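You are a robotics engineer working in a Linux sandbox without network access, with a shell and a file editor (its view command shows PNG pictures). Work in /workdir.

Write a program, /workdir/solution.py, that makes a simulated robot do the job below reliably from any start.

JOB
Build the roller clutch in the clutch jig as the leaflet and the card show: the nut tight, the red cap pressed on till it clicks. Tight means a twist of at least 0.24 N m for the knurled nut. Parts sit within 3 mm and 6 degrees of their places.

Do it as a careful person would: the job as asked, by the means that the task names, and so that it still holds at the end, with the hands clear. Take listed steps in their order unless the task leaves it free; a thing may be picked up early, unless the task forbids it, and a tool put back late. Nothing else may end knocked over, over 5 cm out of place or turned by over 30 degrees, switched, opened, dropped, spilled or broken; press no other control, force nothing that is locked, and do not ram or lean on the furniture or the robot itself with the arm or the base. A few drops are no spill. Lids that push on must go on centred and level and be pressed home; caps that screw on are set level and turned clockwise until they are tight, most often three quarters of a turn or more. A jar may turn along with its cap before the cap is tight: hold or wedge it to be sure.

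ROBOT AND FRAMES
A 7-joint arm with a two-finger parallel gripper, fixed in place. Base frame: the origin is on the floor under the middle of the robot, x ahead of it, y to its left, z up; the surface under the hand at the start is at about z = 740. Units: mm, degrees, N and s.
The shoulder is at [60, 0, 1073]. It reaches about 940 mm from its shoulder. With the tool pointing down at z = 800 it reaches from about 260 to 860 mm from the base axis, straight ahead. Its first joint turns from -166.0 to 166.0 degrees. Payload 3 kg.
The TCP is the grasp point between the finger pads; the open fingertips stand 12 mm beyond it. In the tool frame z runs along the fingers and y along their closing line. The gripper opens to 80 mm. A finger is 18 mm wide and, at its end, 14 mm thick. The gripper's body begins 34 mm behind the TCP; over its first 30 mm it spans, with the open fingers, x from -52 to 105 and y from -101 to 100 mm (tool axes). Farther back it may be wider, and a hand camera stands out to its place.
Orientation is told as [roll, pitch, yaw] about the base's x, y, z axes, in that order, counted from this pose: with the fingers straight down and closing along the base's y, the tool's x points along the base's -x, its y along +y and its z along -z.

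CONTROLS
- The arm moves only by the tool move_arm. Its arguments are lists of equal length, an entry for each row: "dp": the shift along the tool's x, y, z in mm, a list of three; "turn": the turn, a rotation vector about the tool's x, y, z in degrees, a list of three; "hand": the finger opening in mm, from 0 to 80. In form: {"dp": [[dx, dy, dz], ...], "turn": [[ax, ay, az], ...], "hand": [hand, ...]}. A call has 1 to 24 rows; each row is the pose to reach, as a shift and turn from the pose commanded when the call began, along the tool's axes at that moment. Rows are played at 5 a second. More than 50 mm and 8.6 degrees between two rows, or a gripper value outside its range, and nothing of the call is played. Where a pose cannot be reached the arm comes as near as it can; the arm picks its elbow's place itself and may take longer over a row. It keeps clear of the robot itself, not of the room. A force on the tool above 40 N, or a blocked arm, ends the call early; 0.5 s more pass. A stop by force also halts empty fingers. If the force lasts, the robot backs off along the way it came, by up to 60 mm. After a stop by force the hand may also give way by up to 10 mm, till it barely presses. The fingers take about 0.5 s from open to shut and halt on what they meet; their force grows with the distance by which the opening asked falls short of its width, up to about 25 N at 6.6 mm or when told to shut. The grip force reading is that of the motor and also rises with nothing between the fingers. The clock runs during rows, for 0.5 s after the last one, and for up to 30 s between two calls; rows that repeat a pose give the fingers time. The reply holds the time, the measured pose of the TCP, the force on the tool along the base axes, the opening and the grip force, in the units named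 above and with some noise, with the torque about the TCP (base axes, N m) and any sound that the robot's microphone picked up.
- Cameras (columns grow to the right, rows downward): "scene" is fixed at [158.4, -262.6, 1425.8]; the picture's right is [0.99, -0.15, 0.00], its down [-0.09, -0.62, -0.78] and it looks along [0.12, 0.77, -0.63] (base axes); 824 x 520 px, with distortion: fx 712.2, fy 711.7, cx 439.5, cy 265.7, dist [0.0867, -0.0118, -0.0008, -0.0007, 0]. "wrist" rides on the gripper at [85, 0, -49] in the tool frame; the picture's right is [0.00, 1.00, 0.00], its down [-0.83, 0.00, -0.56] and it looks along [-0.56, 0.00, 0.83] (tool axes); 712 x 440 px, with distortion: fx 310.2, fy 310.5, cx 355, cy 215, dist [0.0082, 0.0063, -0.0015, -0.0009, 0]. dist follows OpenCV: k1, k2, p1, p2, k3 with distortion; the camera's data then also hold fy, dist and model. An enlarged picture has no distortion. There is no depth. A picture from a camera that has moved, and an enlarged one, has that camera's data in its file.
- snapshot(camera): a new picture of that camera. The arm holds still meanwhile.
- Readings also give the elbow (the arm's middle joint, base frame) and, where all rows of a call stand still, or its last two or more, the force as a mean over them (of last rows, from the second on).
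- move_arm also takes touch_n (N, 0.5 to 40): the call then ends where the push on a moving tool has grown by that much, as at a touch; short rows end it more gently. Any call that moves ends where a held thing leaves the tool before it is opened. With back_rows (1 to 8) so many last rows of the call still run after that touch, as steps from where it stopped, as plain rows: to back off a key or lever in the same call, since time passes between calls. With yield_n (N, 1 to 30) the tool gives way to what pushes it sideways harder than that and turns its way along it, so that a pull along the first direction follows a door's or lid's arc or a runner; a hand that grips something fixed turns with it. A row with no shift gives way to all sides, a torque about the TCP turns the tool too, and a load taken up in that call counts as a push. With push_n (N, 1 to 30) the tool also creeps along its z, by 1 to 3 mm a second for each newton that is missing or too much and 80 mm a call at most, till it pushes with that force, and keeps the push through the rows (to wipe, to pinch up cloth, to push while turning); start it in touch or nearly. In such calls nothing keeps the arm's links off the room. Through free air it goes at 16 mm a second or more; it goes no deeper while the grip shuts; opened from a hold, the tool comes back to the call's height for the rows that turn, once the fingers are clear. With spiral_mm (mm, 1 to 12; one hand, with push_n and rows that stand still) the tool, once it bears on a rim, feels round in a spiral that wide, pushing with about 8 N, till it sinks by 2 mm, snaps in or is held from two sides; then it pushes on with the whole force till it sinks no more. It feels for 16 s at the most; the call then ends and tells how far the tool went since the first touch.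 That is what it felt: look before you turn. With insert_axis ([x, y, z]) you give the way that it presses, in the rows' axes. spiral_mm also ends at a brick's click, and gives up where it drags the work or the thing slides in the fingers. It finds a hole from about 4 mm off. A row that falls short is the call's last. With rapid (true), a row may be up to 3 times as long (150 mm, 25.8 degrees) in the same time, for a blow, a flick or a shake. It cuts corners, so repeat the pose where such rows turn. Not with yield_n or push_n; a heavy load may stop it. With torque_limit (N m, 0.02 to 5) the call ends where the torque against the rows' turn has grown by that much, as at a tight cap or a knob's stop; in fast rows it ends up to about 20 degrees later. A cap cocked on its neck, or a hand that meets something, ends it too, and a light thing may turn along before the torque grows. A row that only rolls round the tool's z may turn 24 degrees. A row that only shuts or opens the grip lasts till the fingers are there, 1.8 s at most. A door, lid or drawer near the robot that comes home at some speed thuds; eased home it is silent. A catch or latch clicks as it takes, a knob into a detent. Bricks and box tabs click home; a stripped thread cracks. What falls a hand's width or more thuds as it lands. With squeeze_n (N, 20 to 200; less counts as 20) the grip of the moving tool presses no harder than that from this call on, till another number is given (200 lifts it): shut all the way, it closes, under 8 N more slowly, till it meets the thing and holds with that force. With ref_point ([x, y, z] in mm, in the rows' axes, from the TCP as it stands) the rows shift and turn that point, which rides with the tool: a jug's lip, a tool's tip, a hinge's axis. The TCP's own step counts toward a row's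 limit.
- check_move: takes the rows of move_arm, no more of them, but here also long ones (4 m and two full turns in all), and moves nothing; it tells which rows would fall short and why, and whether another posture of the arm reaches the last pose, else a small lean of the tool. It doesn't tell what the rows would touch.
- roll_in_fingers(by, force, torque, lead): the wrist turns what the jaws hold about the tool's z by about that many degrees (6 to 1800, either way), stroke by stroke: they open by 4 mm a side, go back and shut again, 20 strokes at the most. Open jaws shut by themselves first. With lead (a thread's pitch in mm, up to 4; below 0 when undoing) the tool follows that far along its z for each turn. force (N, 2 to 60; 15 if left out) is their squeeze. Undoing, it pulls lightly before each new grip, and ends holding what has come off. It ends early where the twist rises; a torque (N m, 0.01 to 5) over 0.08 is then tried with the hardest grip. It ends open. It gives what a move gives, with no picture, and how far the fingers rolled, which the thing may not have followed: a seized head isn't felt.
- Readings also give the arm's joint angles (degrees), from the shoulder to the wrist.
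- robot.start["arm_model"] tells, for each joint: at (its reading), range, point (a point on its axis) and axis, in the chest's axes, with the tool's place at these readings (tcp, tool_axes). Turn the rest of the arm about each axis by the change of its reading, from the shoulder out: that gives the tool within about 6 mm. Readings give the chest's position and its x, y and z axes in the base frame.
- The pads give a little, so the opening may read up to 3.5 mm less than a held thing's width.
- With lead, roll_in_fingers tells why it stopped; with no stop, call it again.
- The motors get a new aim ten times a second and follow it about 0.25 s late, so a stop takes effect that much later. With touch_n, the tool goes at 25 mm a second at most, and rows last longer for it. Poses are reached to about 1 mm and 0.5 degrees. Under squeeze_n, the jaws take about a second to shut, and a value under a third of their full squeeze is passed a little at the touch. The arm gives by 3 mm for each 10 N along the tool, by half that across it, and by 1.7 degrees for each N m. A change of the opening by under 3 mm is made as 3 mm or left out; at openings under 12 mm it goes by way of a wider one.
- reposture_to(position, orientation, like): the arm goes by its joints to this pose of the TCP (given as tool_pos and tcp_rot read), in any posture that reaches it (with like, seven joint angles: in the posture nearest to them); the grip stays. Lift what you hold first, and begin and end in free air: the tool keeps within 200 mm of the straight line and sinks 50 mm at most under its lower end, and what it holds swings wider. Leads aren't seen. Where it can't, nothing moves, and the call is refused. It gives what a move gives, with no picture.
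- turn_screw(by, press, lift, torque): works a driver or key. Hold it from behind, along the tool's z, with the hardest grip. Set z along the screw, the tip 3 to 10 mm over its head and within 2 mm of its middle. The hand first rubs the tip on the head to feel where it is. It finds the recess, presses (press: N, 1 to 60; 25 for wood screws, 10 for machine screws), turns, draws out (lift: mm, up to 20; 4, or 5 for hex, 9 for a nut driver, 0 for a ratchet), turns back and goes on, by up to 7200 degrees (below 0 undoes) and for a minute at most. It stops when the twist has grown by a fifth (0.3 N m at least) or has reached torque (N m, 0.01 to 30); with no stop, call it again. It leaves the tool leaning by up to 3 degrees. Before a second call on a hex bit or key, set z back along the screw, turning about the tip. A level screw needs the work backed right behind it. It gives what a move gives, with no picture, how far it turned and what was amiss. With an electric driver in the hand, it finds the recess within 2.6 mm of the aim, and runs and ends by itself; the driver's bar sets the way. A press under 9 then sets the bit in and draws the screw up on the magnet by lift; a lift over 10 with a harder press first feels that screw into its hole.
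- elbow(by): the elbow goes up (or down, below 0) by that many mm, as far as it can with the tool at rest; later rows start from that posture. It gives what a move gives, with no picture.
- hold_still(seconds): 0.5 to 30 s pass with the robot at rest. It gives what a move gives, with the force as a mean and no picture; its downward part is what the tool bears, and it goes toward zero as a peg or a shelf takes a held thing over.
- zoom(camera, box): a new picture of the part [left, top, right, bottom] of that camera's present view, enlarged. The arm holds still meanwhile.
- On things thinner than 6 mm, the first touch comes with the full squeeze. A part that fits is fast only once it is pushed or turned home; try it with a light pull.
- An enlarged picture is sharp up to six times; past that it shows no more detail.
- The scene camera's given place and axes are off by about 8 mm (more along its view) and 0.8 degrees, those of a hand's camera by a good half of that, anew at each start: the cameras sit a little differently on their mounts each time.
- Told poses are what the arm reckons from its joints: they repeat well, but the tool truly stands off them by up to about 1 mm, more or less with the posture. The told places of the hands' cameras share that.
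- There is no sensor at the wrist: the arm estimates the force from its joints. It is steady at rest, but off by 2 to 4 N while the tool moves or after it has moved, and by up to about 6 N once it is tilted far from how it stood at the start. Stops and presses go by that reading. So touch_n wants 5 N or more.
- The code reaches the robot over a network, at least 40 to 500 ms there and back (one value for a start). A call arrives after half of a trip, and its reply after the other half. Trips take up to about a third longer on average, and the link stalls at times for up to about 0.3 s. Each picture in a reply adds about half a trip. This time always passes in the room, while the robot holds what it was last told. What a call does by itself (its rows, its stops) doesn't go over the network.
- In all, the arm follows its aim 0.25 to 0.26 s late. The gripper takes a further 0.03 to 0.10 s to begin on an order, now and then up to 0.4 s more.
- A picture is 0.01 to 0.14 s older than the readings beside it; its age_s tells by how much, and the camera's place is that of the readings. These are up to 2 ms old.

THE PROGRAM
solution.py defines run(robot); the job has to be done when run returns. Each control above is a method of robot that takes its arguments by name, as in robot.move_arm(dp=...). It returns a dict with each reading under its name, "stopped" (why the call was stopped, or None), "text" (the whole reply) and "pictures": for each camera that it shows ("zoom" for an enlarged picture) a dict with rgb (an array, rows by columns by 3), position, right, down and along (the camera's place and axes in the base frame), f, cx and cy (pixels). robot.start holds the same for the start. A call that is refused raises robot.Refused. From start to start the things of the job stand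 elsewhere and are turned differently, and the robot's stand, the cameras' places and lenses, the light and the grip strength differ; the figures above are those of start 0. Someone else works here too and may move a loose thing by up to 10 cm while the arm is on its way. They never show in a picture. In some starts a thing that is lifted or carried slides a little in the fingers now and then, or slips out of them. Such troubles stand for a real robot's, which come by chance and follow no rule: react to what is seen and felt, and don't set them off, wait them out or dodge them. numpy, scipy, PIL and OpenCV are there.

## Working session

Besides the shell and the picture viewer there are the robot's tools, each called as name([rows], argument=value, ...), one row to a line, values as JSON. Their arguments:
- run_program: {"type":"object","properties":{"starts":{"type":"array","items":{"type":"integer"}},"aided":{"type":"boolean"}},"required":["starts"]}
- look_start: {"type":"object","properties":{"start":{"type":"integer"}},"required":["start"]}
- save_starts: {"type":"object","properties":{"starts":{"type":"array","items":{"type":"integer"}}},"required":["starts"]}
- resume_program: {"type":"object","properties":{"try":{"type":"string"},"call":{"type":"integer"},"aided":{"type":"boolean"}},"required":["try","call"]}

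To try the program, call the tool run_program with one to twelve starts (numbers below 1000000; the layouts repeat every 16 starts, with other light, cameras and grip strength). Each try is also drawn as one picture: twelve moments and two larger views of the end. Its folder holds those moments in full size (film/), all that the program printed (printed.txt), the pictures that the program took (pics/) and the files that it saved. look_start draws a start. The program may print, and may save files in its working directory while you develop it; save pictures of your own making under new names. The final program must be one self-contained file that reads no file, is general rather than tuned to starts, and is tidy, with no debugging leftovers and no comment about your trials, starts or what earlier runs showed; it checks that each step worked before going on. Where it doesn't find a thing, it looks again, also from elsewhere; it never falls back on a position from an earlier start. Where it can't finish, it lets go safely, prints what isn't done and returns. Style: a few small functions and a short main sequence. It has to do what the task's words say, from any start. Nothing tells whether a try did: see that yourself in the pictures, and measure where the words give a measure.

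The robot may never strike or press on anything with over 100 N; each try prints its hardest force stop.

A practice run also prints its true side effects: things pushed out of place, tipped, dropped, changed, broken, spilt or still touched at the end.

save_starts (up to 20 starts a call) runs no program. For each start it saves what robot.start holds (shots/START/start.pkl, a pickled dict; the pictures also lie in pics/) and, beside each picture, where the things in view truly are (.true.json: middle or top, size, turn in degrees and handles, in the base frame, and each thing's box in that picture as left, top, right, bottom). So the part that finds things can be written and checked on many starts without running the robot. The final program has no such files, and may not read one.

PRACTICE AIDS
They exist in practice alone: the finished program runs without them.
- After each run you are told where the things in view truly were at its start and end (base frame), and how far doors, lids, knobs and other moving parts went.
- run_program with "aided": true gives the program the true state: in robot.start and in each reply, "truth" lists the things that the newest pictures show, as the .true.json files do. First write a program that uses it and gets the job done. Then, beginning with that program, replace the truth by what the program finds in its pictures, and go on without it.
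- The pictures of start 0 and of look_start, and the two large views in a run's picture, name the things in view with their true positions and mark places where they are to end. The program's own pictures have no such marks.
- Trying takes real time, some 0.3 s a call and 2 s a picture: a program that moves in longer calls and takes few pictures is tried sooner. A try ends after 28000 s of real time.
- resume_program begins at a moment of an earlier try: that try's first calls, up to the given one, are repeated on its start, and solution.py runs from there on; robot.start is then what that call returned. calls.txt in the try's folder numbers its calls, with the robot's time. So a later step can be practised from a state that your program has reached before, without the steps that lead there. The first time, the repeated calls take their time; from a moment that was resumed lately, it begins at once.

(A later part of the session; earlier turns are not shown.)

```bash
cd /workdir/dev; cat p7_job.py watch.py; cat t8.py t9.py g.py
```

```text
# ---------------------------------------------------------------- picking a part

def standing_holds(part):
    """Ways to grip a part from its top: the tool's pose, the width between the fingers and a cost."""
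    kind = part.kind
    frame = part.frame if part.frame[2, 2] > 0 or not kind.reversible else part.turned((180, 0, 0)).frame
    for yaw, lean, side in itertools.product(range(0, 360, 90 if kind.square else 15), LEANS,
                                             (1, -1) if kind.aside else (1,)):
        height = kind.tips + 3 + 9 * abs(np.sin(np.radians(lean)))
        tool = frame @ tool_pose(UP * height, yaw, lean) @ pose((0, side * kind.aside, 3 - FINGERTIP))
        yield tool, kind.width, 0.4 * abs(lean) + 2 * (lean != 0) + 60 * abs(tool[2, 1])


def lying_holds(part):
    """Ways to grip a toppled part: leaning toward its top so as to stand it up, or else just to move it."""
    kind, (height, width) = part.kind, part.kind.neck
    for axis in [part.frame[:3, 2], -part.frame[:3, 2]][:1 + kind.reversible]:
        point, heading = part.point() + (height - kind.height / 2) * axis, np.degrees(np.arctan2(-axis[1], -axis[0]))
        for turn, pitch in ((0, -22), (0, -16), (0, 0), (180, 0)):
            depth = min(4, point[2] - part.outline()[:, 2].min() - 1.2 + 9 * np.sin(np.radians(pitch)))
            yield tool_pose(point, heading + turn, pitch) @ pose((0, 0, depth - FINGERTIP)), width, 3 * (22 + pitch)
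        for turn, aside in itertools.product((90, -90), (0, 4, -4) if kind.height < 60 else ()):
            yield tool_pose(part.point(), heading + turn) @ pose((aside, 0, 3 - FINGERTIP)), kind.height, 70 + abs(aside)


def best_hold(bench, part):
    """The grip that leaves the hand most room: the tool's pose in the part's frame, and the width."""
    holds = list(lying_holds(part) if part.kind.neck and 45 < part.tilt < 135 else standing_holds(part))
    tools, widths, costs = zip(*holds)
    index = bench.easiest(tools, costs, np.array([hand_points(width + 12) for width in widths]))
    return np.linalg.inv(part.frame) @ tools[index], widths[index]


def sight(bench, part, span):
    """Measures a standing part anew. Returns the picture, or None if the part is not there."""
    picture = bench.arm.close_up(part.point(), part.kind.extent + span)
    seen = clearest(measure(picture, replace(part, kind=kind), (span, span, 0, 0, 0, span * kind.square), bench.others())
                    for kind in KINDS if kind.name == part.kind.name)
    if seen.score < 0.4:
        return None
    part.kind, part.frame = seen.kind, seen.frame
    return picture


def approach(bench, part, hold, width):
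    """Brings the open fingers over the part, measuring it on the way. Returns whether it is there."""
    bench.travel(shifted(part.frame @ hold, UP * 75), hand=80)
    if part.standing and not (far := sight(bench, part, 8)):
        return False
    bench.arm.move(shifted(part.frame @ hold, UP * 18), hand=width + 12, rest=1)
    if part.standing:
        if not (near := sight(bench, part, 3)):
            return False
        part.frame = fitted([far, near], [part], (2, 2, 0.5, 0, 0, 2 * part.kind.square), bench.others())[0].frame
    return True


def take(bench, part):
    """Grips a loose part. Returns whether it is in the fingers."""
    arm, (hold, width) = bench.arm, best_hold(bench, part)
    if not approach(bench, part, hold, width):
        return False
    if arm.move(part.frame @ hold, step=6, touch_n=8) and arm.frame[2, 3] > (part.frame @ hold)[2, 3] + 2:
        return False
    arm.grip(0)
    if not width - 4 < arm.opening < width + 2:
        arm.grip(width + 12)
        return False
    held = np.linalg.inv(hold) @ pose(yaw=yaw_of(hold) if part.standing else 0)
    held[[0, 2], 3] = (np.linalg.inv(arm.frame) @ part.frame)[[0, 2], 3]
    arm.held, arm.width = Part(part.kind, held), width
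    return True


def set_down(bench):
    """Stands the held part on open ground, as upright as the hand can bring it. Returns where."""
    arm, frames, costs, places = bench.arm, [], [], bench.open_ground()
    for pitch in range(-24, 91, 2):
        part = Part(arm.held.kind, tool_pose((0, 0, 0), 0, pitch) @ arm.held.frame)
        tool, points = tool_pose(-part.point() * (1, 1, 0) - UP * part.outline()[:, 2].min(), 0, pitch), hand_points(arm.width + 12)
        if carried(tool, points)[:, 2].min() > 0.6:
            frames += [pose(place, bearing(place) + turn) @ tool for place in places for turn in range(-90, 181, 45)]
            costs += [3 * part.tilt + 0.1 * abs(pitch)] * (len(frames) - len(costs))
    goal = frames[bench.easiest(frames, costs, points)]
    bench.travel(shifted(goal, UP * 20))
    arm.move(shifted(goal, -UP), step=2, touch_n=6)
    place = Part(arm.held.kind, arm.frame @ arm.held.frame).point()
    arm.release(12)
    arm.move(shifted(arm.aim, UP * 75), step=15)
    return place


# ---------------------------------------------------------------- building a part in

def places_of(bench, kind):
    """The free places where a part of this kind belongs."""
    host = bench.stack[0] if kind is SHAFT else bench.built(STARS[0] if kind in BAYS else SHAFT)[0]
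    frame = host.frame @ pose((0, 0, kind.seat - host.kind.seat))
    if kind not in BAYS:
        return [frame]
    x, y = BAYS[kind]
    bays = [frame @ pose(yaw=90 * k) @ pose((x, host.kind.hand * y, 0)) for k in range(4)]
    return [bay for bay in bays if all(apart(bay[:3, 3], part.point()) > 10 for part in bench.built(kind))]


def in_place(bench, part):
    return part.standing and any(np.linalg.norm(way(place, part.frame)[:3]) < 2.5
                                 and abs(wrapped(yaw_of(place) - yaw_of(part.frame), 90)) * part.kind.square < 5
                                 for place in places_of(bench, part.kind))


def review(bench, picture, hiding=()):
    """Shifts the jig and all in it to where this picture shows them."""
    for part, seen in zip(bench.stack, fitted([picture], bench.stack, (1, 1, 1, 0, 0, 0.2), [*bench.loose, *hiding])):
        part.frame = seen.frame


def best_release(bench, held):
    """The held part's turn in its place, and how high over that the fingers have to let go."""
    place, points = places_of(bench, held.kind)[0], hand_points(held.kind.width + 6)
    turns, drops, frames = range(0, 360, 90 if held.kind.square else 15), [], []
    for turn in turns:
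        frame = place @ pose(yaw=turn) @ np.linalg.inv(held.frame)
        gaps = bench.room([shifted(frame, UP * drop) for drop in range(20)], points)[0]
        drops.append(np.argmax(np.append(gaps > 0.6, True)))
        frames.append(shifted(frame, UP * (drops[-1] + 10)))
    best = bench.easiest(frames, 5.0 * np.array(drops), points)
    return turns[best], drops[best]


def check_hold(arm):
    """Looks whether the held part has slid or turned in the fingers. Returns whether it was seen."""
    part = Part(arm.held.kind, arm.frame @ arm.held.frame)
    picture = arm.close_up(part.point(), part.kind.extent + 8)
    slid = measure(picture, part, (0, 0, 9, 0, 0, 0), slack=(0.3, 0.3, 2, 2, 1, 0))
    turned = measure(picture, part, (7, 0, 7, 0, 12, 0), slack=(2, 0.3, 2, 2, 3, 0))
    seen = turned if turned.score > slid.score + 0.12 else slid
    if seen.score > 0.35 and np.abs(way(part.frame, seen.frame)).max() > 2:
        arm.held.frame = np.linalg.inv(arm.frame) @ seen.frame
    return seen.score > 0.35


def lower(arm, goal, beyond):
    """Goes down by touch, feeling round for the way in if need be. Returns whether it got there."""
    if arm.move(shifted(goal, -UP * beyond), step=5, touch_n=7) and arm.frame[2, 3] > goal[2, 3] + 2.5:
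        arm.move(rest=3, push_n=9, spiral_mm=3, insert_axis=(-arm.aim[2, :3]).tolist())
        if arm.frame[2, 3] < goal[2, 3] - beyond - 1:
            arm.move(raised(arm.frame, goal[2, 3]), step=5, rest=1)
    return arm.frame[2, 3] < goal[2, 3] + 2.5


def set_in(bench):
    """Carries the held part to its place and lets go there. Returns it as it should then sit,
    or None, with the part still held, if it does not go in."""
    arm, held, kind = bench.arm, bench.arm.held, bench.arm.held.kind
    turn, drop = best_release(bench, held)
    top = max(part.point(1)[2] for part in bench.stack if kind not in BAYS or part.kind is not SHAFT)
    entry = top - places_of(bench, kind)[0][2, 3]

    def tool_at(height):
        return places_of(bench, kind)[0] @ pose(UP * height, turn) @ np.linalg.inv(held.frame)

    bench.travel(tool_at(entry + 16))
    for _ in range(2):
        review(bench, arm.close_up(bench.stack[0].point(1), 85), [Part(kind, arm.frame @ held.frame)])
        if not check_hold(arm):
            break
        arm.move(tool_at(entry + 4), rest=1)
        if lower(arm, tool_at(drop), 0 if drop else 1):
            arm.release(6)
            arm.move(raised(arm.aim, tool_at(entry + 35)[2, 3]), step=25)
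            return Part(kind, places_of(bench, kind)[0] @ pose(yaw=turn))
        arm.move(raised(arm.aim, tool_at(entry + 16)[2, 3]), step=15, rest=1)
    return None


def inspect(bench, new):
    """Measures everything in the jig anew, and adds the new part if it sits in its place."""
    arm = bench.arm
    arm.grip(80)
    picture = arm.close_up(bench.stack[0].point(1.5), 68)
    review(bench, picture, [new])
    bench.stack.append(new)
    for part in bench.stack[:0:-1]:
        span = 2.5 if part is new else 1
        seen = measure(picture, part, (span, span, 0, 0, 0, 4 * (part.kind in STARS)), bench.others(part),
                       slack=(1, 1, 0, 0, 0, 1.0 * part.kind.square))
        if seen.score > 0.35:
            part.frame = seen.frame
        part.score = seen.score
    if new.score <= 0.35:
        bench.stack.remove(new)
    return new in bench.stack


def build_in(bench, kind):
    """Finds a part of this kind and builds it in, starting over where it is moved, slips or jams."""
    near = bench.stack[0].point()
    for _ in range(12):
        part = bench.find(kind, near)
        bench.loose.remove(part)
        try:
            if in_place(bench, part):
                new = part
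            elif not take(bench, part):
                near = part.point()
                continue
            elif not (part.standing and (new := set_in(bench))):
                near = set_down(bench)
                continue
        except Dropped:
            near = bench.arm.frame[:3, 3]
            continue
        if inspect(bench, new):
            return
        near = new.point()
    raise Unfinished(f"the {kind.name} does not go in")


# ---------------------------------------------------------------- the nut and the cap

def over_axis(bench, height):
    """The upright tool pose on the shaft's axis with the fingertips this high over the bench."""
    point = carried(bench.built(SHAFT)[0].frame, UP * (height + FINGERTIP - SHAFT.seat))
    return tool_pose(point, bearing(point) + 90)


def run_nut_down(bench):
    arm, foot = bench.arm, NUT.seat
    for _ in range(12):
        arm.hop(over_axis(bench, foot + 2), hand=47)
        stopped = arm.call("roll_in_fingers", by=360, force=15, torque=0.3, lead=PITCH)
        foot = max(NUT_HOME, foot - PITCH * arm.reply.get("fingers rolled", 0) / 360)
        if stopped and foot < NUT_HOME + 2:
            return


def torque_nut(bench):
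    """Turns the nut until the twist has twice risen to the limit. Returns whether it did."""
    arm, firm = bench.arm, 0
    for _ in range(8):
        arm.hop(over_axis(bench, NUT_HOME + 1.5), hand=47)
        arm.grip(0)
        firm += bool(arm.move(*[arm.aim @ pose(yaw=2 * k) for k in range(1, 21)], torque_limit=0.36))
        arm.grip(47)
        if firm == 2:
            return True
    return False


def tighten_nut(bench):
    arm = bench.arm
    bench.travel(over_axis(bench, 125), hand=47)
    review(bench, arm.close_up(bench.stack[0].point(1), 85))
    run_nut_down(bench)
    firm = torque_nut(bench)
    arm.move(over_axis(bench, 115))
    nut = bench.stack.pop()
    if not (inspect(bench, replace(nut, frame=shifted(nut.frame, UP * (NUT_HOME - NUT.seat)))) and firm):
        raise Unfinished("the nut is not tight")


def press_cap(bench):
    arm = bench.arm
    bench.travel(over_axis(bench, 125), hand=0)
    for force in (15, 22, 30):
        arm.move(over_axis(bench, CAP.seat + CAP.height + 3), rest=1)
        arm.move(over_axis(bench, CAP.seat + CAP.height - 12), step=1.5, touch_n=force)
        if any("snap" in sound or "click" in sound for sound in arm.heard):
            return
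    raise Unfinished("the cap did not click")


# ---------------------------------------------------------------- the job

def assemble(bench):
    bench.survey()
    for kind in SEQUENCE:
        bench.arm.heard.clear()
        build_in(bench, kind)
        if kind is NUT:
            tighten_nut(bench)
    press_cap(bench)


def run(robot):
    arm, bench = Arm(robot), None
    try:
        bench = Bench(arm, find_jig(arm))
        assemble(bench)
        print("The clutch is built: the nut is tight and the cap has clicked.")
    except (Unfinished, robot.Refused) as reason:
        left = SEQUENCE[len(bench.stack) - 1:] if bench else SEQUENCE
        print(f"Not done: {reason}. Not built in: {', '.join(kind.name for kind in left) or 'nothing'}.")
        if arm.held:
            with contextlib.suppress(Unfinished):
                set_down(bench)
    arm.move(raised(arm.aim, TABLE + 220), step=25)
"""dev wrapper: runs clutch.run with logging hooks"""
from harness import *
import clutch as C, traceback
from mech import overlay, show
def hook(owner,name,after):
    f=getattr(owner,name)
    def g(*a,**k):
        r=f(*a,**k); after(r,*a,**k); return r
    setattr(owner,name,g)
S={}
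def truth_near(p):
    T=[t for t in (S['spy'].truth or []) if t['name']==p.kind.name]
    if not T: return ''
    t=min(T,key=lambda t:np.linalg.norm(np.array(t['centre'])-p.point())); return f" | T {t['centre']} y{t['yaw']} t{t['tilt']} z{t['foot_top_z']}"
def tag(n): return f"o_{S['spy'].n:04d}_{n}"
def keep(r,*a,**k): S['pic']=r
hook(C.Arm,'picture',keep)
def m(r,pic,guess,*a,**k): S['last']=r; log('      measure',show(r))
hook(C,'measure',m)
def ident(r,b,point,radius):
    new=b.loose and b.loose[-1] is not S.get('lastloose')
    if new: S['lastloose']=b.loose[-1]
    log('IDENT',point,round(radius,1),show(b.loose[-1])+truth_near(b.loose[-1]) if new else None)
hook(C.Bench,'identify',ident)
def survey(r,b):
    S['bench']=b; log('SURVEY',[p.kind.name.split()[-1] for p in b.loose],'missing',[k.name for k in C.KINDS if b.missing(k)])
    im=np.dstack([np.clip(128+b.elbow_room*2,0,255),b.free*120,(b.elbow_room>0)*100]).astype(np.uint8)
    for p in b.others(): cv2.circle(im,tuple(b.plan.cell(p.point())[::-1].astype(int).tolist()),int(p.kind.radius/2),(255,255,255),1)
    cv2.imwrite('o_map.png',im[::-1,::-1])
hook(C.Bench,'survey',survey)
hook(C.Bench,'__init__',lambda r,b,*a: S.update(bench=b))
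hook(C,'find_jig',lambda r,arm: log('JIG',show(r),arm.mount))
def easiest(r,b,frames,costs,points):
    f=frames[r]; log('EASIEST',f[:3,3],'twist',round(C.twist_of(f)),'lean',round(np.degrees(np.arcsin(f[2,0]))),'room',np.array(b.room([f],points[r] if points.ndim==3 else points)).ravel(),'strain',round(C.strain(f),1),'cost',round(costs[r],1))
hook(C.Bench,'easiest',easiest)
def sight(r,b,part,span):
    log('SIGHT',r is not None,show(part)+truth_near(part))
    if r is None: overlay(S['pic'],[part],tag('nosight'))
hook(C,'sight',sight)
hook(C,'take',lambda r,b,part: log('TAKE',r,show(part),'held',b.arm.held and show(b.arm.held)))
CASES=[]
def case(what,**k):
    p=S['pic']; q={a:b for a,b in p.shot.items() if a!='rgb'}; q['png']=cv2.imencode('.png',p.rgb)[1]
    CASES.append(dict(what=what,n=S['spy'].n,pic=q,mount=S['bench'].arm.mount,frame=p.fingers.frame,opening=p.fingers.opening,truth=S['spy'].truth,**k))
PK=lambda p:([C.JIG,*C.KINDS].index(p.kind) if p.kind in [C.JIG,*C.KINDS] else -1,p.frame.copy())
_ch=C.check_hold
def check_hold(arm):
    before=arm.held.frame.copy(); r=_ch(arm); w=C.Part(arm.held.kind,arm.frame@arm.held.frame)
    log('INHAND',r,show(arm.held,before)+truth_near(w)); overlay(S['pic'],[w],tag('hand')); case('hand',held=(PK(arm.held)[0],before)); return r
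C.check_hold=check_hold
hook(C,'set_down',lambda r,b: log('SETDOWN',r))
def pack(p):
    q={a:b for a,b in p.shot.items() if a!='rgb'}; q['png']=cv2.imencode('.png',p.rgb)[1]; return dict(pic=q,mount=S['bench'].arm.mount,frame=p.fingers.frame,opening=p.fingers.opening)
_fa=C.fallen
def fallen(pictures,kinds,point,span,heights,known):
    t=time.process_time(); r=_fa(pictures,kinds,point,span,heights,known); b=S['bench']; S['views']=pictures
    CASES.append(dict(what='fallen',n=S['spy'].n,views=[pack(p) for p in pictures],kinds=[PK(C.Part(k,np.eye(4)))[0] for k in kinds],point=point,span=span,heights=heights,stack=[PK(p) for p in b.stack],loose=[PK(p) for p in b.loose],truth=S['spy'].truth))
    log('FALLEN',kinds[0].name,point,round(span),heights,'cpu %.0f'%(time.process_time()-t),[(round(p.score,2),round(p.tilt),int(b.possible(p))) for p in r]); return r
C.fallen=fallen
_lo=C.Bench.locate
def locate(b,name,point,span):
    n=len(b.loose); _lo(b,name,point,span); new=b.loose[n:]
    log('LOCATE',*[f"{np.round(p.point(),1)} tilt {p.tilt:.0f} s{p.score:.2f}"+truth_near(p) for p in new])
    for i,p in enumerate(S['views']): overlay(p,new,tag(f'loc{i}'))
C.Bench.locate=locate
CHAOS=dict(p=0,lean=0,kinds=None,frac=(.15,1),last=None)
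_tr=C.Bench.travel
def travel(b,goal,hand=None):
    a=b.arm; rng=S['rng']; key=len(b.stack)
    if a.held and key not in S['done'] and a.held.kind.name.split()[-1] in (CHAOS['kinds'] or [a.held.kind.name.split()[-1]]):
        S['done'].add(key)
        if rng.random()<CHAOS['p']:
            pts=np.vstack([C.hand_points(0),C.carried(a.held.frame,a.held.kind.edges[::4,:3])]); path=b.route(goal,pts); k=max(2,min(int(round(rng.uniform(*CHAOS['frac'])*8)),8))
            lean=C.pose(pitch=-35*(a.held.kind.neck!=() and rng.random()<CHAOS['lean']))
            log('CHAOS',a.held.kind.name,k); print('chaos',a.held.kind.name.split()[-1],k,end='; ')
            a.move(*path[:k-1],path[k-1]@lean,step=25); a.held=None
            a.move(path[k]@lean,step=25,hand=a.width+10); a.grip(0); raise C.Dropped('(on purpose)')
    return _tr(b,goal,hand)
C.Bench.travel=travel
_tn=C.tighten_nut
def tighten(b):
    if CHAOS['p']: raise C.Unfinished('(end of practice)')
    _tn(b)
C.tighten_nut=tighten
def review(r,b,pic,hiding=()):
    log('REVIEW',show(b.stack[0]))
hook(C,'review',review)
hook(C,'best_release',lambda r,b,h: log('RELEASE',r))
hook(C,'lower',lambda r,arm,goal,beyond: log('LOWER',r,'off',arm.frame[:3,3]-goal[:3,3]))
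def inspect(r,b,new):
    log('INSPECT',r,show(new,b.stack[0].frame)+truth_near(new)); overlay(S['pic'],b.stack[1:]+[new]*(not r),tag('built')); case('built',stack=[PK(p) for p in b.stack],new=PK(new),ok=r)
hook(C,'inspect',inspect)
def dropped(self,*a):
    Exception.__init__(self,*a); log('EVENT',type(self).__name__,*a); 'purpose' in a[0] or print('event:',*a)
C.Unfinished.__init__=dropped
def run(robot):
    S['rng']=np.random.default_rng(int(time.time()*1000)%100000); S['done']=set(); S['spy']=spy=Spy(robot); t=time.time()
    try: C.run(spy)
    except C.Unfinished as e: print('UNFINISHED',e); log('UNFINISHED',e)
    except Exception: log(traceback.format_exc()); print(traceback.format_exc()[-400:])
    pickle.dump(CASES,open('cases.pkl','wb'))
    log('WALL',round(time.time()-t),{k:round(v) for k,v in spy.wall.items()})
import pickle,sys,glob,time
from clutch import *
import clutch as C, base
from mech import show
np.set_printoptions(linewidth=200,suppress=True,precision=1)
ALL=[JIG,*KINDS]
def P(v):
    q=dict(v['pic']); q['rgb']=cv2.imdecode(q.pop('png'),1); return Picture(q,v['mount'],Fingers(v['frame'],v['opening']))
def parts(l): return [Part(ALL[k],f) for k,f in l]
def cases(pat,what='fallen'):
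    for f in sorted(glob.glob(f'/workdir/runs/{pat}/cases.pkl')):
        for c in pickle.load(open(f,'rb')):
            if c['what']==what: c['id']=f.split('/')[-2].replace('_start','s')+f"#{c['n']}"; yield c
def near_truth(c):
    T=[t for t in c['truth'] if 'centre' in t and np.hypot(*(np.array(t['centre'][:2])-c['point'][:2]))<c['span']+3 and t['name']==ALL[c['kinds'][0]].name]
    known=parts(c['stack']+c['loose'])
    T=[t for t in T if all(np.linalg.norm(p.point()-t['centre'])>6 for p in known if p.kind.name==t['name'])]
    return T[0] if T else None
def draw(pic,ps,w=400):
    im=pic.rgb.copy()
    for p in ps:
        for u in drawn(pic,p.frame,visible_edges(pic,p))[0]: cv2.circle(im,(int(round(u[0]*8)),int(round(u[1]*8))),10,(255,0,255),-1,cv2.LINE_AA,3)
    return cv2.resize(im[...,::-1],(w,int(w*440/712)),interpolation=cv2.INTER_AREA)
if __name__=='__main__':
    for c in cases('024*'):
        t=near_truth(c); print(c['id'],ALL[c['kinds'][0]].name[-6:],int(c['span']),t and (t['tilt']),end=' | ')
from t8 import *
ids=sys.argv[1:]; ims=[]
for c in cases('024*'):
    if c['id'] in ids:
        pics=[P(v) for v in c['views']]; known=parts(c['stack']+c['loose']); t=near_truth(c)
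        r=fallen(pics,[ALL[k] for k in c['kinds']],c['point'],c['span'],c['heights'],known); r.sort(key=lambda p:-p.score)
        print(c['id'],t and (t['centre'],t['tilt']),[(p.point(),round(p.tilt),round(p.score,2)) for p in r[:3]],[round(match(q,r[0],known),2) for q in pics])
        ims+=[draw(q,r[:1],520) for q in pics]
cv2.imwrite('/workdir/pics/a.png',base.grid(ims,3))
import sys,cv2,glob,re
sys.path.insert(0,'/workdir/dev')
from base import grid
out,cols,w=sys.argv[1],int(sys.argv[2]),int(sys.argv[3]); fs=sys.argv[4:]
ims=[]
for f in fs:
    im=cv2.imread(f); im=cv2.resize(im,(w,int(w*im.shape[0]/im.shape[1])),interpolation=cv2.INTER_AREA)
    cv2.putText(im,f.split('/')[-1][:-4],(3,14),0,.5,(0,255,255),1,cv2.LINE_AA); ims.append(im)
cv2.imwrite(f'/workdir/pics/{out}.png',grid(ims,cols))
```

```bash
cd /workdir/dev; cat harness.py | head -60; python3 t8.py | fold -w 220
```

```text
import sys,time,pickle,os,glob,importlib
import numpy as np, cv2
sys.path.insert(0,'/workdir/dev')
KNOWN={'stopped','text','t','tool_pos','tcp_rot','wrist_force','wrist_torque','opening','grasp_force','joint angles','elbow','chest position','chest axes','truth','pictures','arm_model',"joints allow a turn about the tool's z of",'taken'}
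LOG=open('log.txt','a',buffering=1)
def log(*a):
    with np.printoptions(precision=2,suppress=True,linewidth=250): print(*a,file=LOG)
class Spy:
    def __init__(s,robot,n=0):
        s._r=robot; s.start=robot.start; s.Refused=robot.Refused; s.n=n; s.truth=robot.start.get('truth'); s.states={}; s.seen={}; s.last=robot.start; s.wall={}
    def __getattr__(s,name):
        def f(**kw):
            s.n+=1
            t0=time.time(); r=getattr(s._r,name)(**kw); s.wall[name]=s.wall.get(name,0)+time.time()-t0
            if r.get('truth'): s.truth=r['truth']; s.seen.update({t['name']:t for t in r['truth']})
            if 'tool_pos' in r: s.last=r
            s.states[s.n]=dict(tool_pos=s.last['tool_pos'],tcp_rot=s.last['tcp_rot'],opening=s.last['opening'],truth=r.get('truth') if name in('zoom','snapshot') else None)
            o={k:v for k,v in kw.items() if k not in('dp','turn','hand')}
            if 'dp' in kw: o={'n':len(kw['dp']),'d':np.round(kw['dp'][-1],1).tolist(),'h':round(kw['hand'][-1],1),**o}
            if 'tool_pos' in r: log(f"  #{s.n} t{r['t']}",name[:6],o,'->',r['tool_pos'],r['tcp_rot'],'F',r['wrist_force'],'Tz',r['wrist_torque'][2],'op',r['opening'],r['grasp_force'],'j3',r['joint angles'][2],r['stopped'] or '',{k:v for k,v in r.items() if k not in KNOWN} or '')
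            else: log(f"  #{s.n}",name,o, '' if name in('zoom','snapshot') else r['text'])
            return r
        return f
    def dump(s): pickle.dump(s.states,open('states.pkl','wb'))
024s10#85 e bush 25 0 | 024s10#134 h drum 41 0 | 024s10#178 m star 35 0 | 024s10#257 spring 18 90 | 024s10#280 spring 18 90 | 024s10#308 spring 18 0 | 024s10#350 spring 18 90 | 024s10#361 spring 18 None | 024s10#384 spri
ng 18 None | 024s10#407 spring 18 None | 024s10#418 spring 18 None | 024s10#440 spring 18 None | 024s10#451 spring 18 None | 024s10#474 spring 18 None | 024s10#490 spring 18 None | 024s10#505 spring 18 None | 024s10#520 
spring 18 None | 024s10#544 spring 18 None | 024s10#567 spring 18 None | 024s10#578 spring 18 None | 024s10#588 spring 18 90 | 024s10#599 spring 55 None | 024s10#610 spring 65 None | 024s10#628 spring 18 None | 024s10#63
9 spring 18 None | 024s10#649 spring 18 90 | 024s10#663 spring 18 None | 024s10#673 spring 18 None | 024s10#684 spring 18 90 | 024s10#698 spring 18 None | 024s10#709 spring 18 90 | 024s10#727 spring 18 None | 024s10#748 
spring 18 None | 024s10#758 spring 18 None | 024s10#768 spring 18 90 | 024s10#781 spring 18 None | 024s10#792 spring 18 None | 024s10#803 spring 18 90 | 024s10#816 spring 18 None | 024s10#827 spring 18 None | 024s10#838 
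spring 18 90 | 024s11#109 h drum 41 8 | 024s11#133 h drum 41 0 | 024s11#175 m star 35 0 | 024s11#238 spring 18 90 | 024s11#248 spring 55 None | 024s11#259 spring 65 None | 024s11#276 spring 18 90 | 024s11#289 spring 18 9
0 | 024s11#303 spring 18 90 | 024s11#314 spring 18 None | 024s11#340 spring 18 None | 024s11#350 spring 18 90 | 024s11#360 spring 55 None | 024s11#371 spring 65 None | 024s11#387 spring 18 None | 024s11#397 spring 18 90 
| 024s13#91 e bush 25 0 | 024s13#137 h drum 41 0 | 024s13#183 m star 35 None | 024s13#194 m star 35 0 | 024s13#240 spring 18 None | 024s13#250 spring 55 59 | 024s13#273 spring 18 0 | 024s13#317 spring 18 90 | 024s13#330 
spring 18 None | 024s13#341 spring 55 90 | 024s13#364 spring 18 90 | 024s13#376 spring 18 None | 024s13#387 spring 55 90 | 024s13#410 spring 18 90 | 024s13#422 spring 18 None | 024s13#432 spring 55 90 | 024s13#454 spring
 18 180 | 024s13#495 spring 18 90 | 024s13#518 spring 18 90 | 024s13#543 spring 18 0 | 024s13#587 spring 18 90 | 024s13#599 spring 18 None | 024s13#610 spring 55 None | 024s13#621 spring 65 None | 024s13#635 spring 18 90
 | 024s13#648 spring 18 None | 024s13#662 spring 18 90 | 024s13#685 spring 18 0 | 024s13#718 roller 18 90 | 024s13#728 roller 55 None | 024s13#738 roller 65 None | 024s13#764 roller 18 90 | 024s13#775 roller 55 None | 02
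4s13#786 roller 65 None | 024s13#803 roller 18 90 | 024s13#819 roller 18 0 | 024s13#835 roller 18 90 | 024s13#845 roller 18 0 | 024s13#863 roller 18 90 | 024s13#879 roller 18 90 | 024s13#894 roller 18 0 | 024s13#908 roll
er 18 0 | 024s13#923 roller 18 0 | 024s13#940 roller 18 90 | 024s13#957 roller 18 90 | 024s13#970 roller 18 90 | 024s13#984 roller 18 0 | 024s13#1003 roller 18 90 | 024s13#1013 roller 18 0 | 024s13#1032 roller 18 90 | 02
4s13#1059 roller 18 0 | 024s13#1071 roller 18 90 | 
```

```bash
cd /workdir/runs; grep -H "EVENT\|left the tool" 01[89]*/log.txt 02*/log.txt | grep -v purpose | cut -c1-230 | head -40
```

```text
022_start6/log.txt:  #265 t456.3 move_a {'n': 20, 'd': [-2.4, 125.1, -115.3], 'h': 0.0} -> [417.4, 735.9, 865.3] [-0.1, 24.3, -153.4] F [-1.6, -1.2, 0.1] Tz 0.12 op 0.0 32.6 j3 27.8 stopped in row 4: the held thing left the tool; 
023_start10/log.txt:EVENT Unfinished the clutch shaft does not go in
023_start5/log.txt:  #90 t132.4 move_a {'n': 13, 'd': [230.4, -156.7, -107.1], 'h': 0.0} -> [528.9, 272.6, 877.6] [0.3, -0.2, 24.4] F [0.7, -1.8, -1.1] Tz 0.08 op 0.0 17.0 j3 3.7 stopped in row 9: the held thing left the tool; the
023_start5/log.txt:EVENT Dropped the clutch drum slipped out of the fingers
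023_start5/log.txt:EVENT Unfinished the clutch drum was not found
023_start6/log.txt:  #90 t155.3 move_a {'n': 20, 'd': [43.9, 162.7, -97.7], 'h': 0.0} -> [295.6, 768.7, 878.0] [0.0, 24.2, -150.5] F [-1.1, -1.1, 0.5] Tz 0.16 op 0.0 30.0 j3 23.3 stopped in row 4: the held thing left the tool; the
023_start6/log.txt:EVENT Dropped the clutch drum slipped out of the fingers
023_start9/log.txt:  #68 t101.2 move_a {'n': 13, 'd': [-137.8, -38.7, -108.0], 'h': 0.0} -> [163.2, 505.2, 862.6] [-0.1, 0.2, 73.0] F [-1.9, 0.7, 0.8] Tz -0.23 op 0.0 19.8 j3 19.6 stopped in row 4: the held thing left the tool; th
023_start9/log.txt:EVENT Dropped the bronze bush slipped out of the fingers
023_start9/log.txt:  #218 t313.4 move_a {'n': 13, 'd': [-80.7, 178.6, -79.5], 'h': 0.0} -> [298.4, 525.6, 873.8] [-0.2, 0.2, 71.6] F [0.5, -0.8, -0.4] Tz 0.04 op 0.0 19.6 j3 15.8 stopped in row 6: the held thing left the tool; the
023_start9/log.txt:EVENT Dropped the steel roller slipped out of the fingers
024_start10/log.txt:EVENT Unfinished a place is out of reach
024_start11/log.txt:EVENT Unfinished a place is out of reach
024_start13/log.txt:EVENT Unfinished a place is out of reach
```

```bash
cd /workdir/dev; python3 t9.py '024s10#257' '024s11#238' '024s13#317' '024s13#718' 
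```

```text
024s10#257 ([486.0, 547.0, 746.0], 90) [(array([485.9, 547.5, 746.9]), 90, np.float64(0.59)), (array([485.9, 547.5, 746.8]), 90, np.float64(0.58)), (array([485.4, 547.8, 747.6]), 31, np.float64(0.36))] [0.52, 0.37, 0.65]
024s11#238 ([233.0, 491.0, 746.0], 90) [(array([232.6, 491.6, 745.1]), 55, np.float64(0.29)), (array([234.2, 486.6, 739.8]), 21, np.float64(0.28)), (array([233.6, 486.4, 740.1]), 23, np.float64(0.27))] [0.36, 0.22, 0.09]
024s13#317 ([180.0, 486.0, 746.0], 90) [(array([182.1, 484.8, 742.7]), 52, np.float64(0.28)), (array([183.4, 490.4, 741.8]), 41, np.float64(0.26)), (array([180.2, 485.5, 742.4]), 52, np.float64(0.24))] [0.21, 0.36, 0.12]
024s13#718 ([228.0, 662.0, 747.0], 90) [(array([228.2, 660.7, 742.7]), 41, np.float64(0.36)), (array([228.2, 660.7, 742.6]), 40, np.float64(0.36)), (array([229.6, 660.9, 745.8]), 32, np.float64(0.31))] [0.29, 0.44, 0.14]
```

View /workdir/pics/a.png

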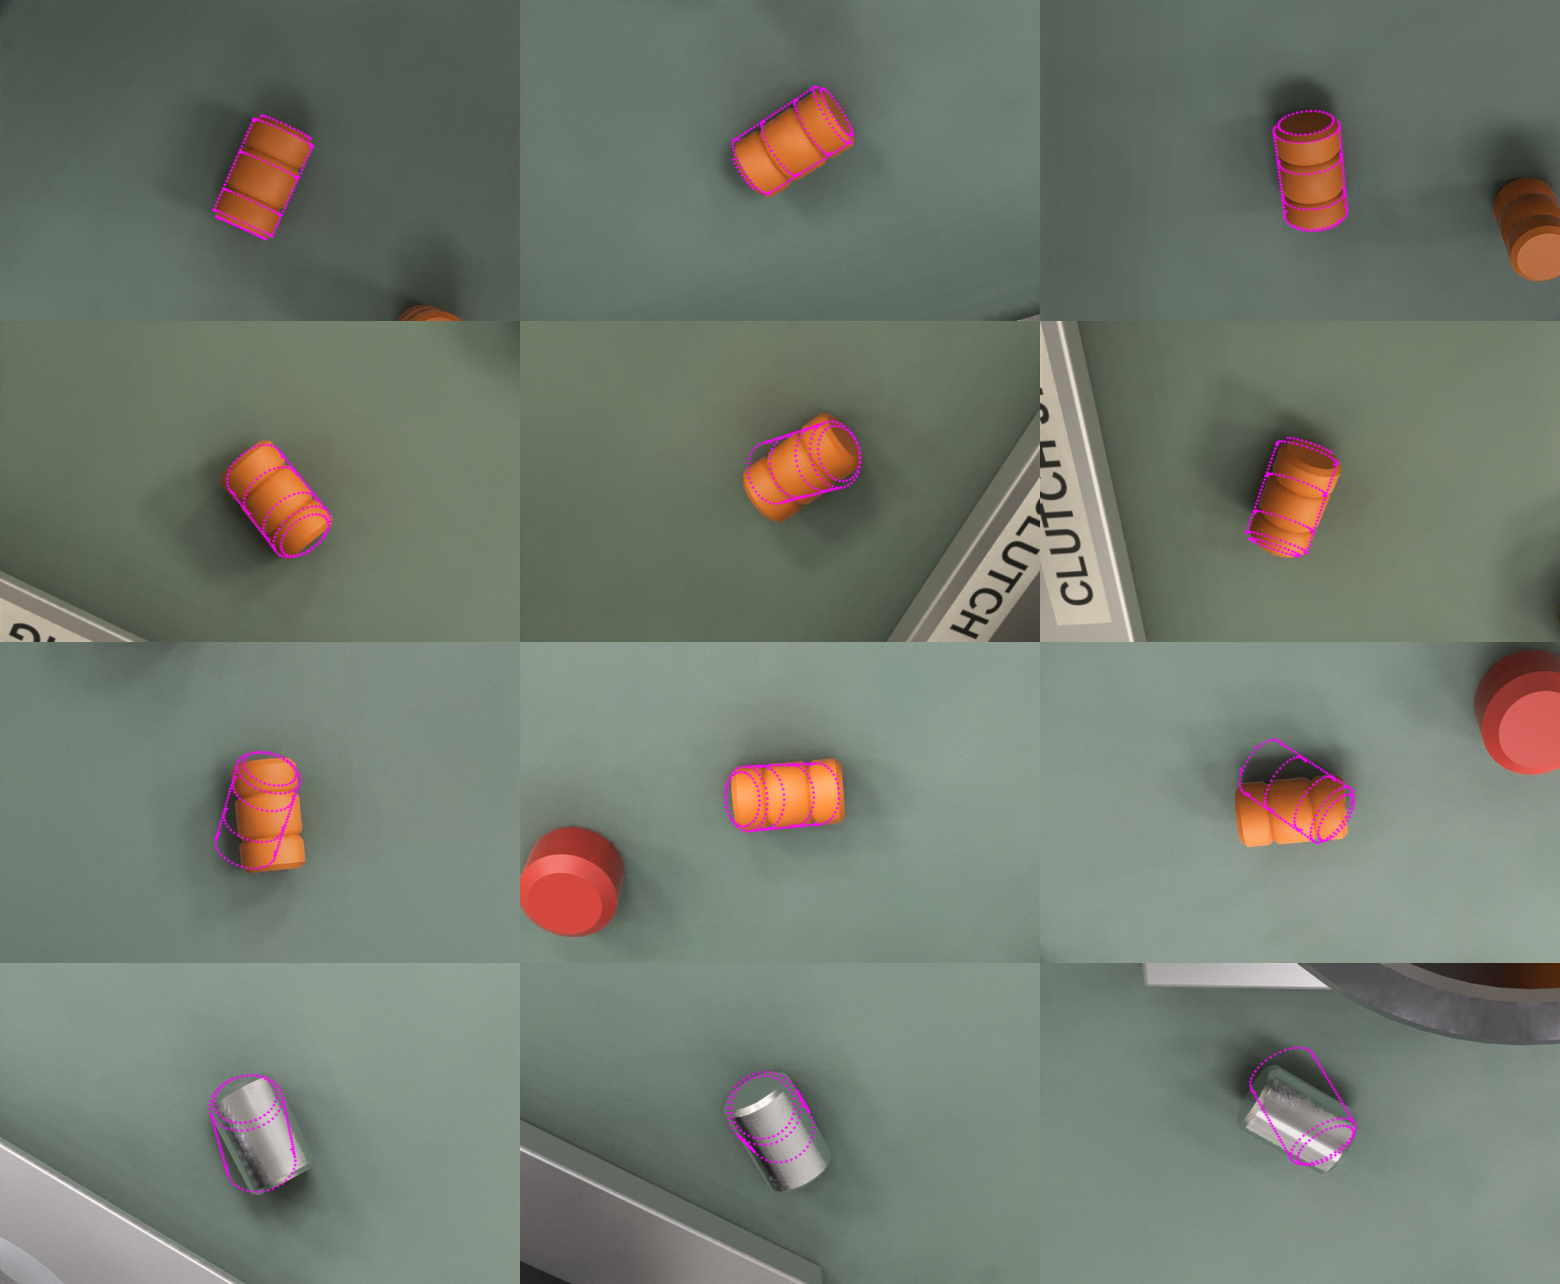

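```bash
cd /workdir/runs/024_start13; grep -n "CHAOS\|LOCATE\|TAKE\|SETDOWN\|EASIEST\|INSPECT\|EVENT" log.txt | awk -F: '$1>1150' | grep -v "EASIEST.*lean \(0\|24\|-24\) room \[[1-9][0-9]" | cut -c1-200 | tail -62
```

```text
1515:EASIEST [299.89 647.24 903.45] twist -84 lean 24 room [ 50.    58.   131.93] strain 1.7 cost 13.5
1520:EASIEST [232.97 664.65 863.15] twist -90 lean 0 room [ 45.46  96.17 158.57] strain 1.8 cost 0.0
1525:EASIEST [232.97 664.65 863.15] twist 60 lean 0 room [ 50.    93.34 155.74] strain 1.2 cost 4.5
1530:LOCATE
1532:EASIEST [412.12 601.04 903.45] twist 115 lean 24 room [ 50.    36.06 116.82] strain 2.3 cost 18.0
1541:EASIEST [480.97 594.65 863.15] twist 90 lean 0 room [ 50.   -26.91  35.49] strain 1.8 cost 0.0
1545:LOCATE [461.9 590.2 751.1] tilt 0 s0.76 | T [462.0, 591.0, 750.0] y-96.0 t0 z[740.0, 760.0]
1565:EASIEST [307.7  648.54 903.45] twist -84 lean 24 room [ 50.    50.91 124.84] strain 1.7 cost 13.5
1570:EASIEST [240.97 666.65 863.15] twist -90 lean 0 room [ 41.25  89.11 151.51] strain 1.8 cost 0.0
1575:EASIEST [240.97 666.65 863.15] twist 60 lean 0 room [ 50.    85.04 147.44] strain 1.2 cost 4.5
1580:LOCATE
1591:EASIEST [296.   649.67 903.45] twist -84 lean 24 room [ 50.    59.4  133.33] strain 1.7 cost 13.5
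1596:EASIEST [228.97 666.65 863.15] twist -90 lean 0 room [ 48.01  97.59 159.99] strain 1.8 cost 0.0
1601:EASIEST [228.97 666.65 863.15] twist 60 lean 0 room [ 50.    93.34 155.74] strain 1.2 cost 4.5
1606:LOCATE
1611:EASIEST [144.08 633.2  903.45] twist 0 lean 24 room [ 50.   120.07 249.14] strain 0.0 cost 0.0
1616:EASIEST [134.97 564.65 863.15] twist -90 lean 0 room [ 50.   218.59 280.99] strain 1.8 cost 0.0
1621:EASIEST [134.97 564.65 863.15] twist 60 lean 0 room [ 50.   229.26 291.66] strain 1.2 cost 4.5
1626:LOCATE [143.8 556.8 751.1] tilt 0 s0.81 | T [143.0, 557.0, 750.0] y-178.0 t0 z[740.0, 760.0]
1631:EASIEST [393.97 610.99 903.45] twist 115 lean 24 room [ 50.    43.86 124.63] strain 2.3 cost 18.0
1641:EASIEST [462.97 606.65 863.15] twist 90 lean 0 room [ 50.   -24.08  38.32] strain 1.8 cost 0.0
1645:LOCATE [462.  590.3 751.1] tilt 0 s0.74 | T [462.0, 591.0, 750.0] y-96.0 t0 z[740.0, 760.0]
1655:EASIEST [412.1  606.71 903.45] twist 115 lean 24 room [ 50.    31.24 112.  ] strain 2.3 cost 18.0
1665:EASIEST [480.97 600.65 863.15] twist 90 lean 0 room [ 50.   -31.11  31.29] strain 1.8 cost 0.0
1669:LOCATE [462.  590.3 751.1] tilt 0 s0.83 | T [462.0, 591.0, 750.0] y-96.0 t0 z[740.0, 760.0]
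1684:EASIEST [303.82 650.96 903.45] twist -84 lean 24 room [ 50.    52.35 126.27] strain 1.7 cost 13.5
1689:EASIEST [236.97 668.65 863.15] twist -90 lean 0 room [ 44.88  90.51 152.91] strain 1.8 cost 0.0
1694:EASIEST [236.97 668.65 863.15] twist 60 lean 0 room [ 50.   87.2 149.6] strain 1.2 cost 4.5
1699:LOCATE
1714:EASIEST [294.02 645.76 903.45] twist -84 lean 24 room [ 50.    63.66 137.58] strain 1.7 cost 13.5
1719:EASIEST [226.97 662.65 863.15] twist -90 lean 0 room [ 47.96 101.82 164.22] strain 1.8 cost 0.0
1724:EASIEST [226.97 662.65 863.15] twist 60 lean 0 room [ 50.    97.59 159.99] strain 1.2 cost 4.5
1729:LOCATE
1734:EASIEST [286.22 648.57 903.45] twist -84 lean 24 room [ 50.    67.2  141.13] strain 1.7 cost 13.5
1738:EASIEST [218.97 664.65 863.15] twist -90 lean 0 room [ 49.8  106.08 168.48] strain 1.8 cost 0.0
1742:EASIEST [218.97 664.65 863.15] twist 90 lean 0 room [ 49.8  106.08 168.48] strain 1.8 cost 0.0
1747:LOCATE
1752:EASIEST [385.94 606.56 903.45] twist 115 lean 24 room [ 50.    52.35 133.11] strain 2.3 cost 18.0
1762:EASIEST [454.97 602.65 863.15] twist 90 lean 0 room [ 50.   -14.14  48.26] strain 1.8 cost 0.0
1766:LOCATE [462.2 590.4 751.1] tilt 0 s0.79 | T [462.0, 591.0, 750.0] y-96.0 t0 z[740.0, 760.0]
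1789:EASIEST [303.79 646.86 903.45] twist -84 lean 24 room [ 50.    55.17 129.1 ] strain 1.7 cost 13.5
1794:EASIEST [236.97 664.65 863.15] twist -90 lean 0 room [ 42.73  93.34 155.74] strain 1.8 cost 0.0
1799:EASIEST [236.97 664.65 863.15] twist 60 lean 0 room [ 50.    90.44 152.84] strain 1.2 cost 4.5
1804:LOCATE
1806:EASIEST [412.15 597.26 903.45] twist 115 lean 24 room [ 50.    39.6  120.36] strain 2.3 cost 18.0
1815:EASIEST [480.97 590.65 863.15] twist 90 lean 0 room [ 50.   -24.08  38.32] strain 1.8 cost 0.0
1819:LOCATE [462.1 590.4 751.1] tilt 0 s0.83 | T [462.0, 591.0, 750.0] y-96.0 t0 z[740.0, 760.0]
1842:EASIEST [305.74 646.68 903.45] twist -84 lean 24 room [ 50.    55.17 129.1 ] strain 1.7 cost 13.5
1847:EASIEST [238.97 664.65 863.15] twist -90 lean 0 room [ 41.42  91.93 154.33] strain 1.8 cost 0.0
1852:EASIEST [238.97 664.65 863.15] twist 60 lean 0 room [ 50.    88.41 150.81] strain 1.2 cost 4.5
1857:LOCATE
1870:TAKE True steel roller [461.66 590.58 740.89] ypr [-0. -0. -0.] s0.83 held steel roller [ 0.53  0.   25.31] ypr [180.   0. 180.] s0.00
1872:EASIEST [251.09 607.88 827.26] twist 33 lean 0 room [ 11.33 125.6  173.65] strain 0.7 cost 60.0
1874:CHAOS steel roller 3
1878:EVENT Dropped (on purpose)
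1890:EASIEST [351.43 629.8  903.45] twist 84 lean 24 room [ 50.    39.6  120.36] strain 1.7 cost 13.5
1905:LOCATE [408.3 593.8 751.1] tilt 0 s0.83 | T [408.0, 594.0, 750.0] y-84.0 t0 z[740.0, 760.0]
1907:EASIEST [157.88 679.36 903.45] twist 84 lean 24 room [ 50.   100.   174.01] strain 1.7 cost 13.5
1912:EASIEST [224.97 662.65 863.15] twist -60 lean 0 room [ 34.49 130.92 193.32] strain 1.2 cost 4.5
1917:EASIEST [224.97 662.65 863.15] twist 90 lean 0 room [ 48.27 104.65 167.05] strain 1.8 cost 0.0
1922:LOCATE [228.7 661.7 747.6] tilt 90 s0.62 | T [228.0, 662.0, 747.0] y103.0 t90 z[737.0, 757.0]
1923:EVENT Unfinished a place is out of reach
```

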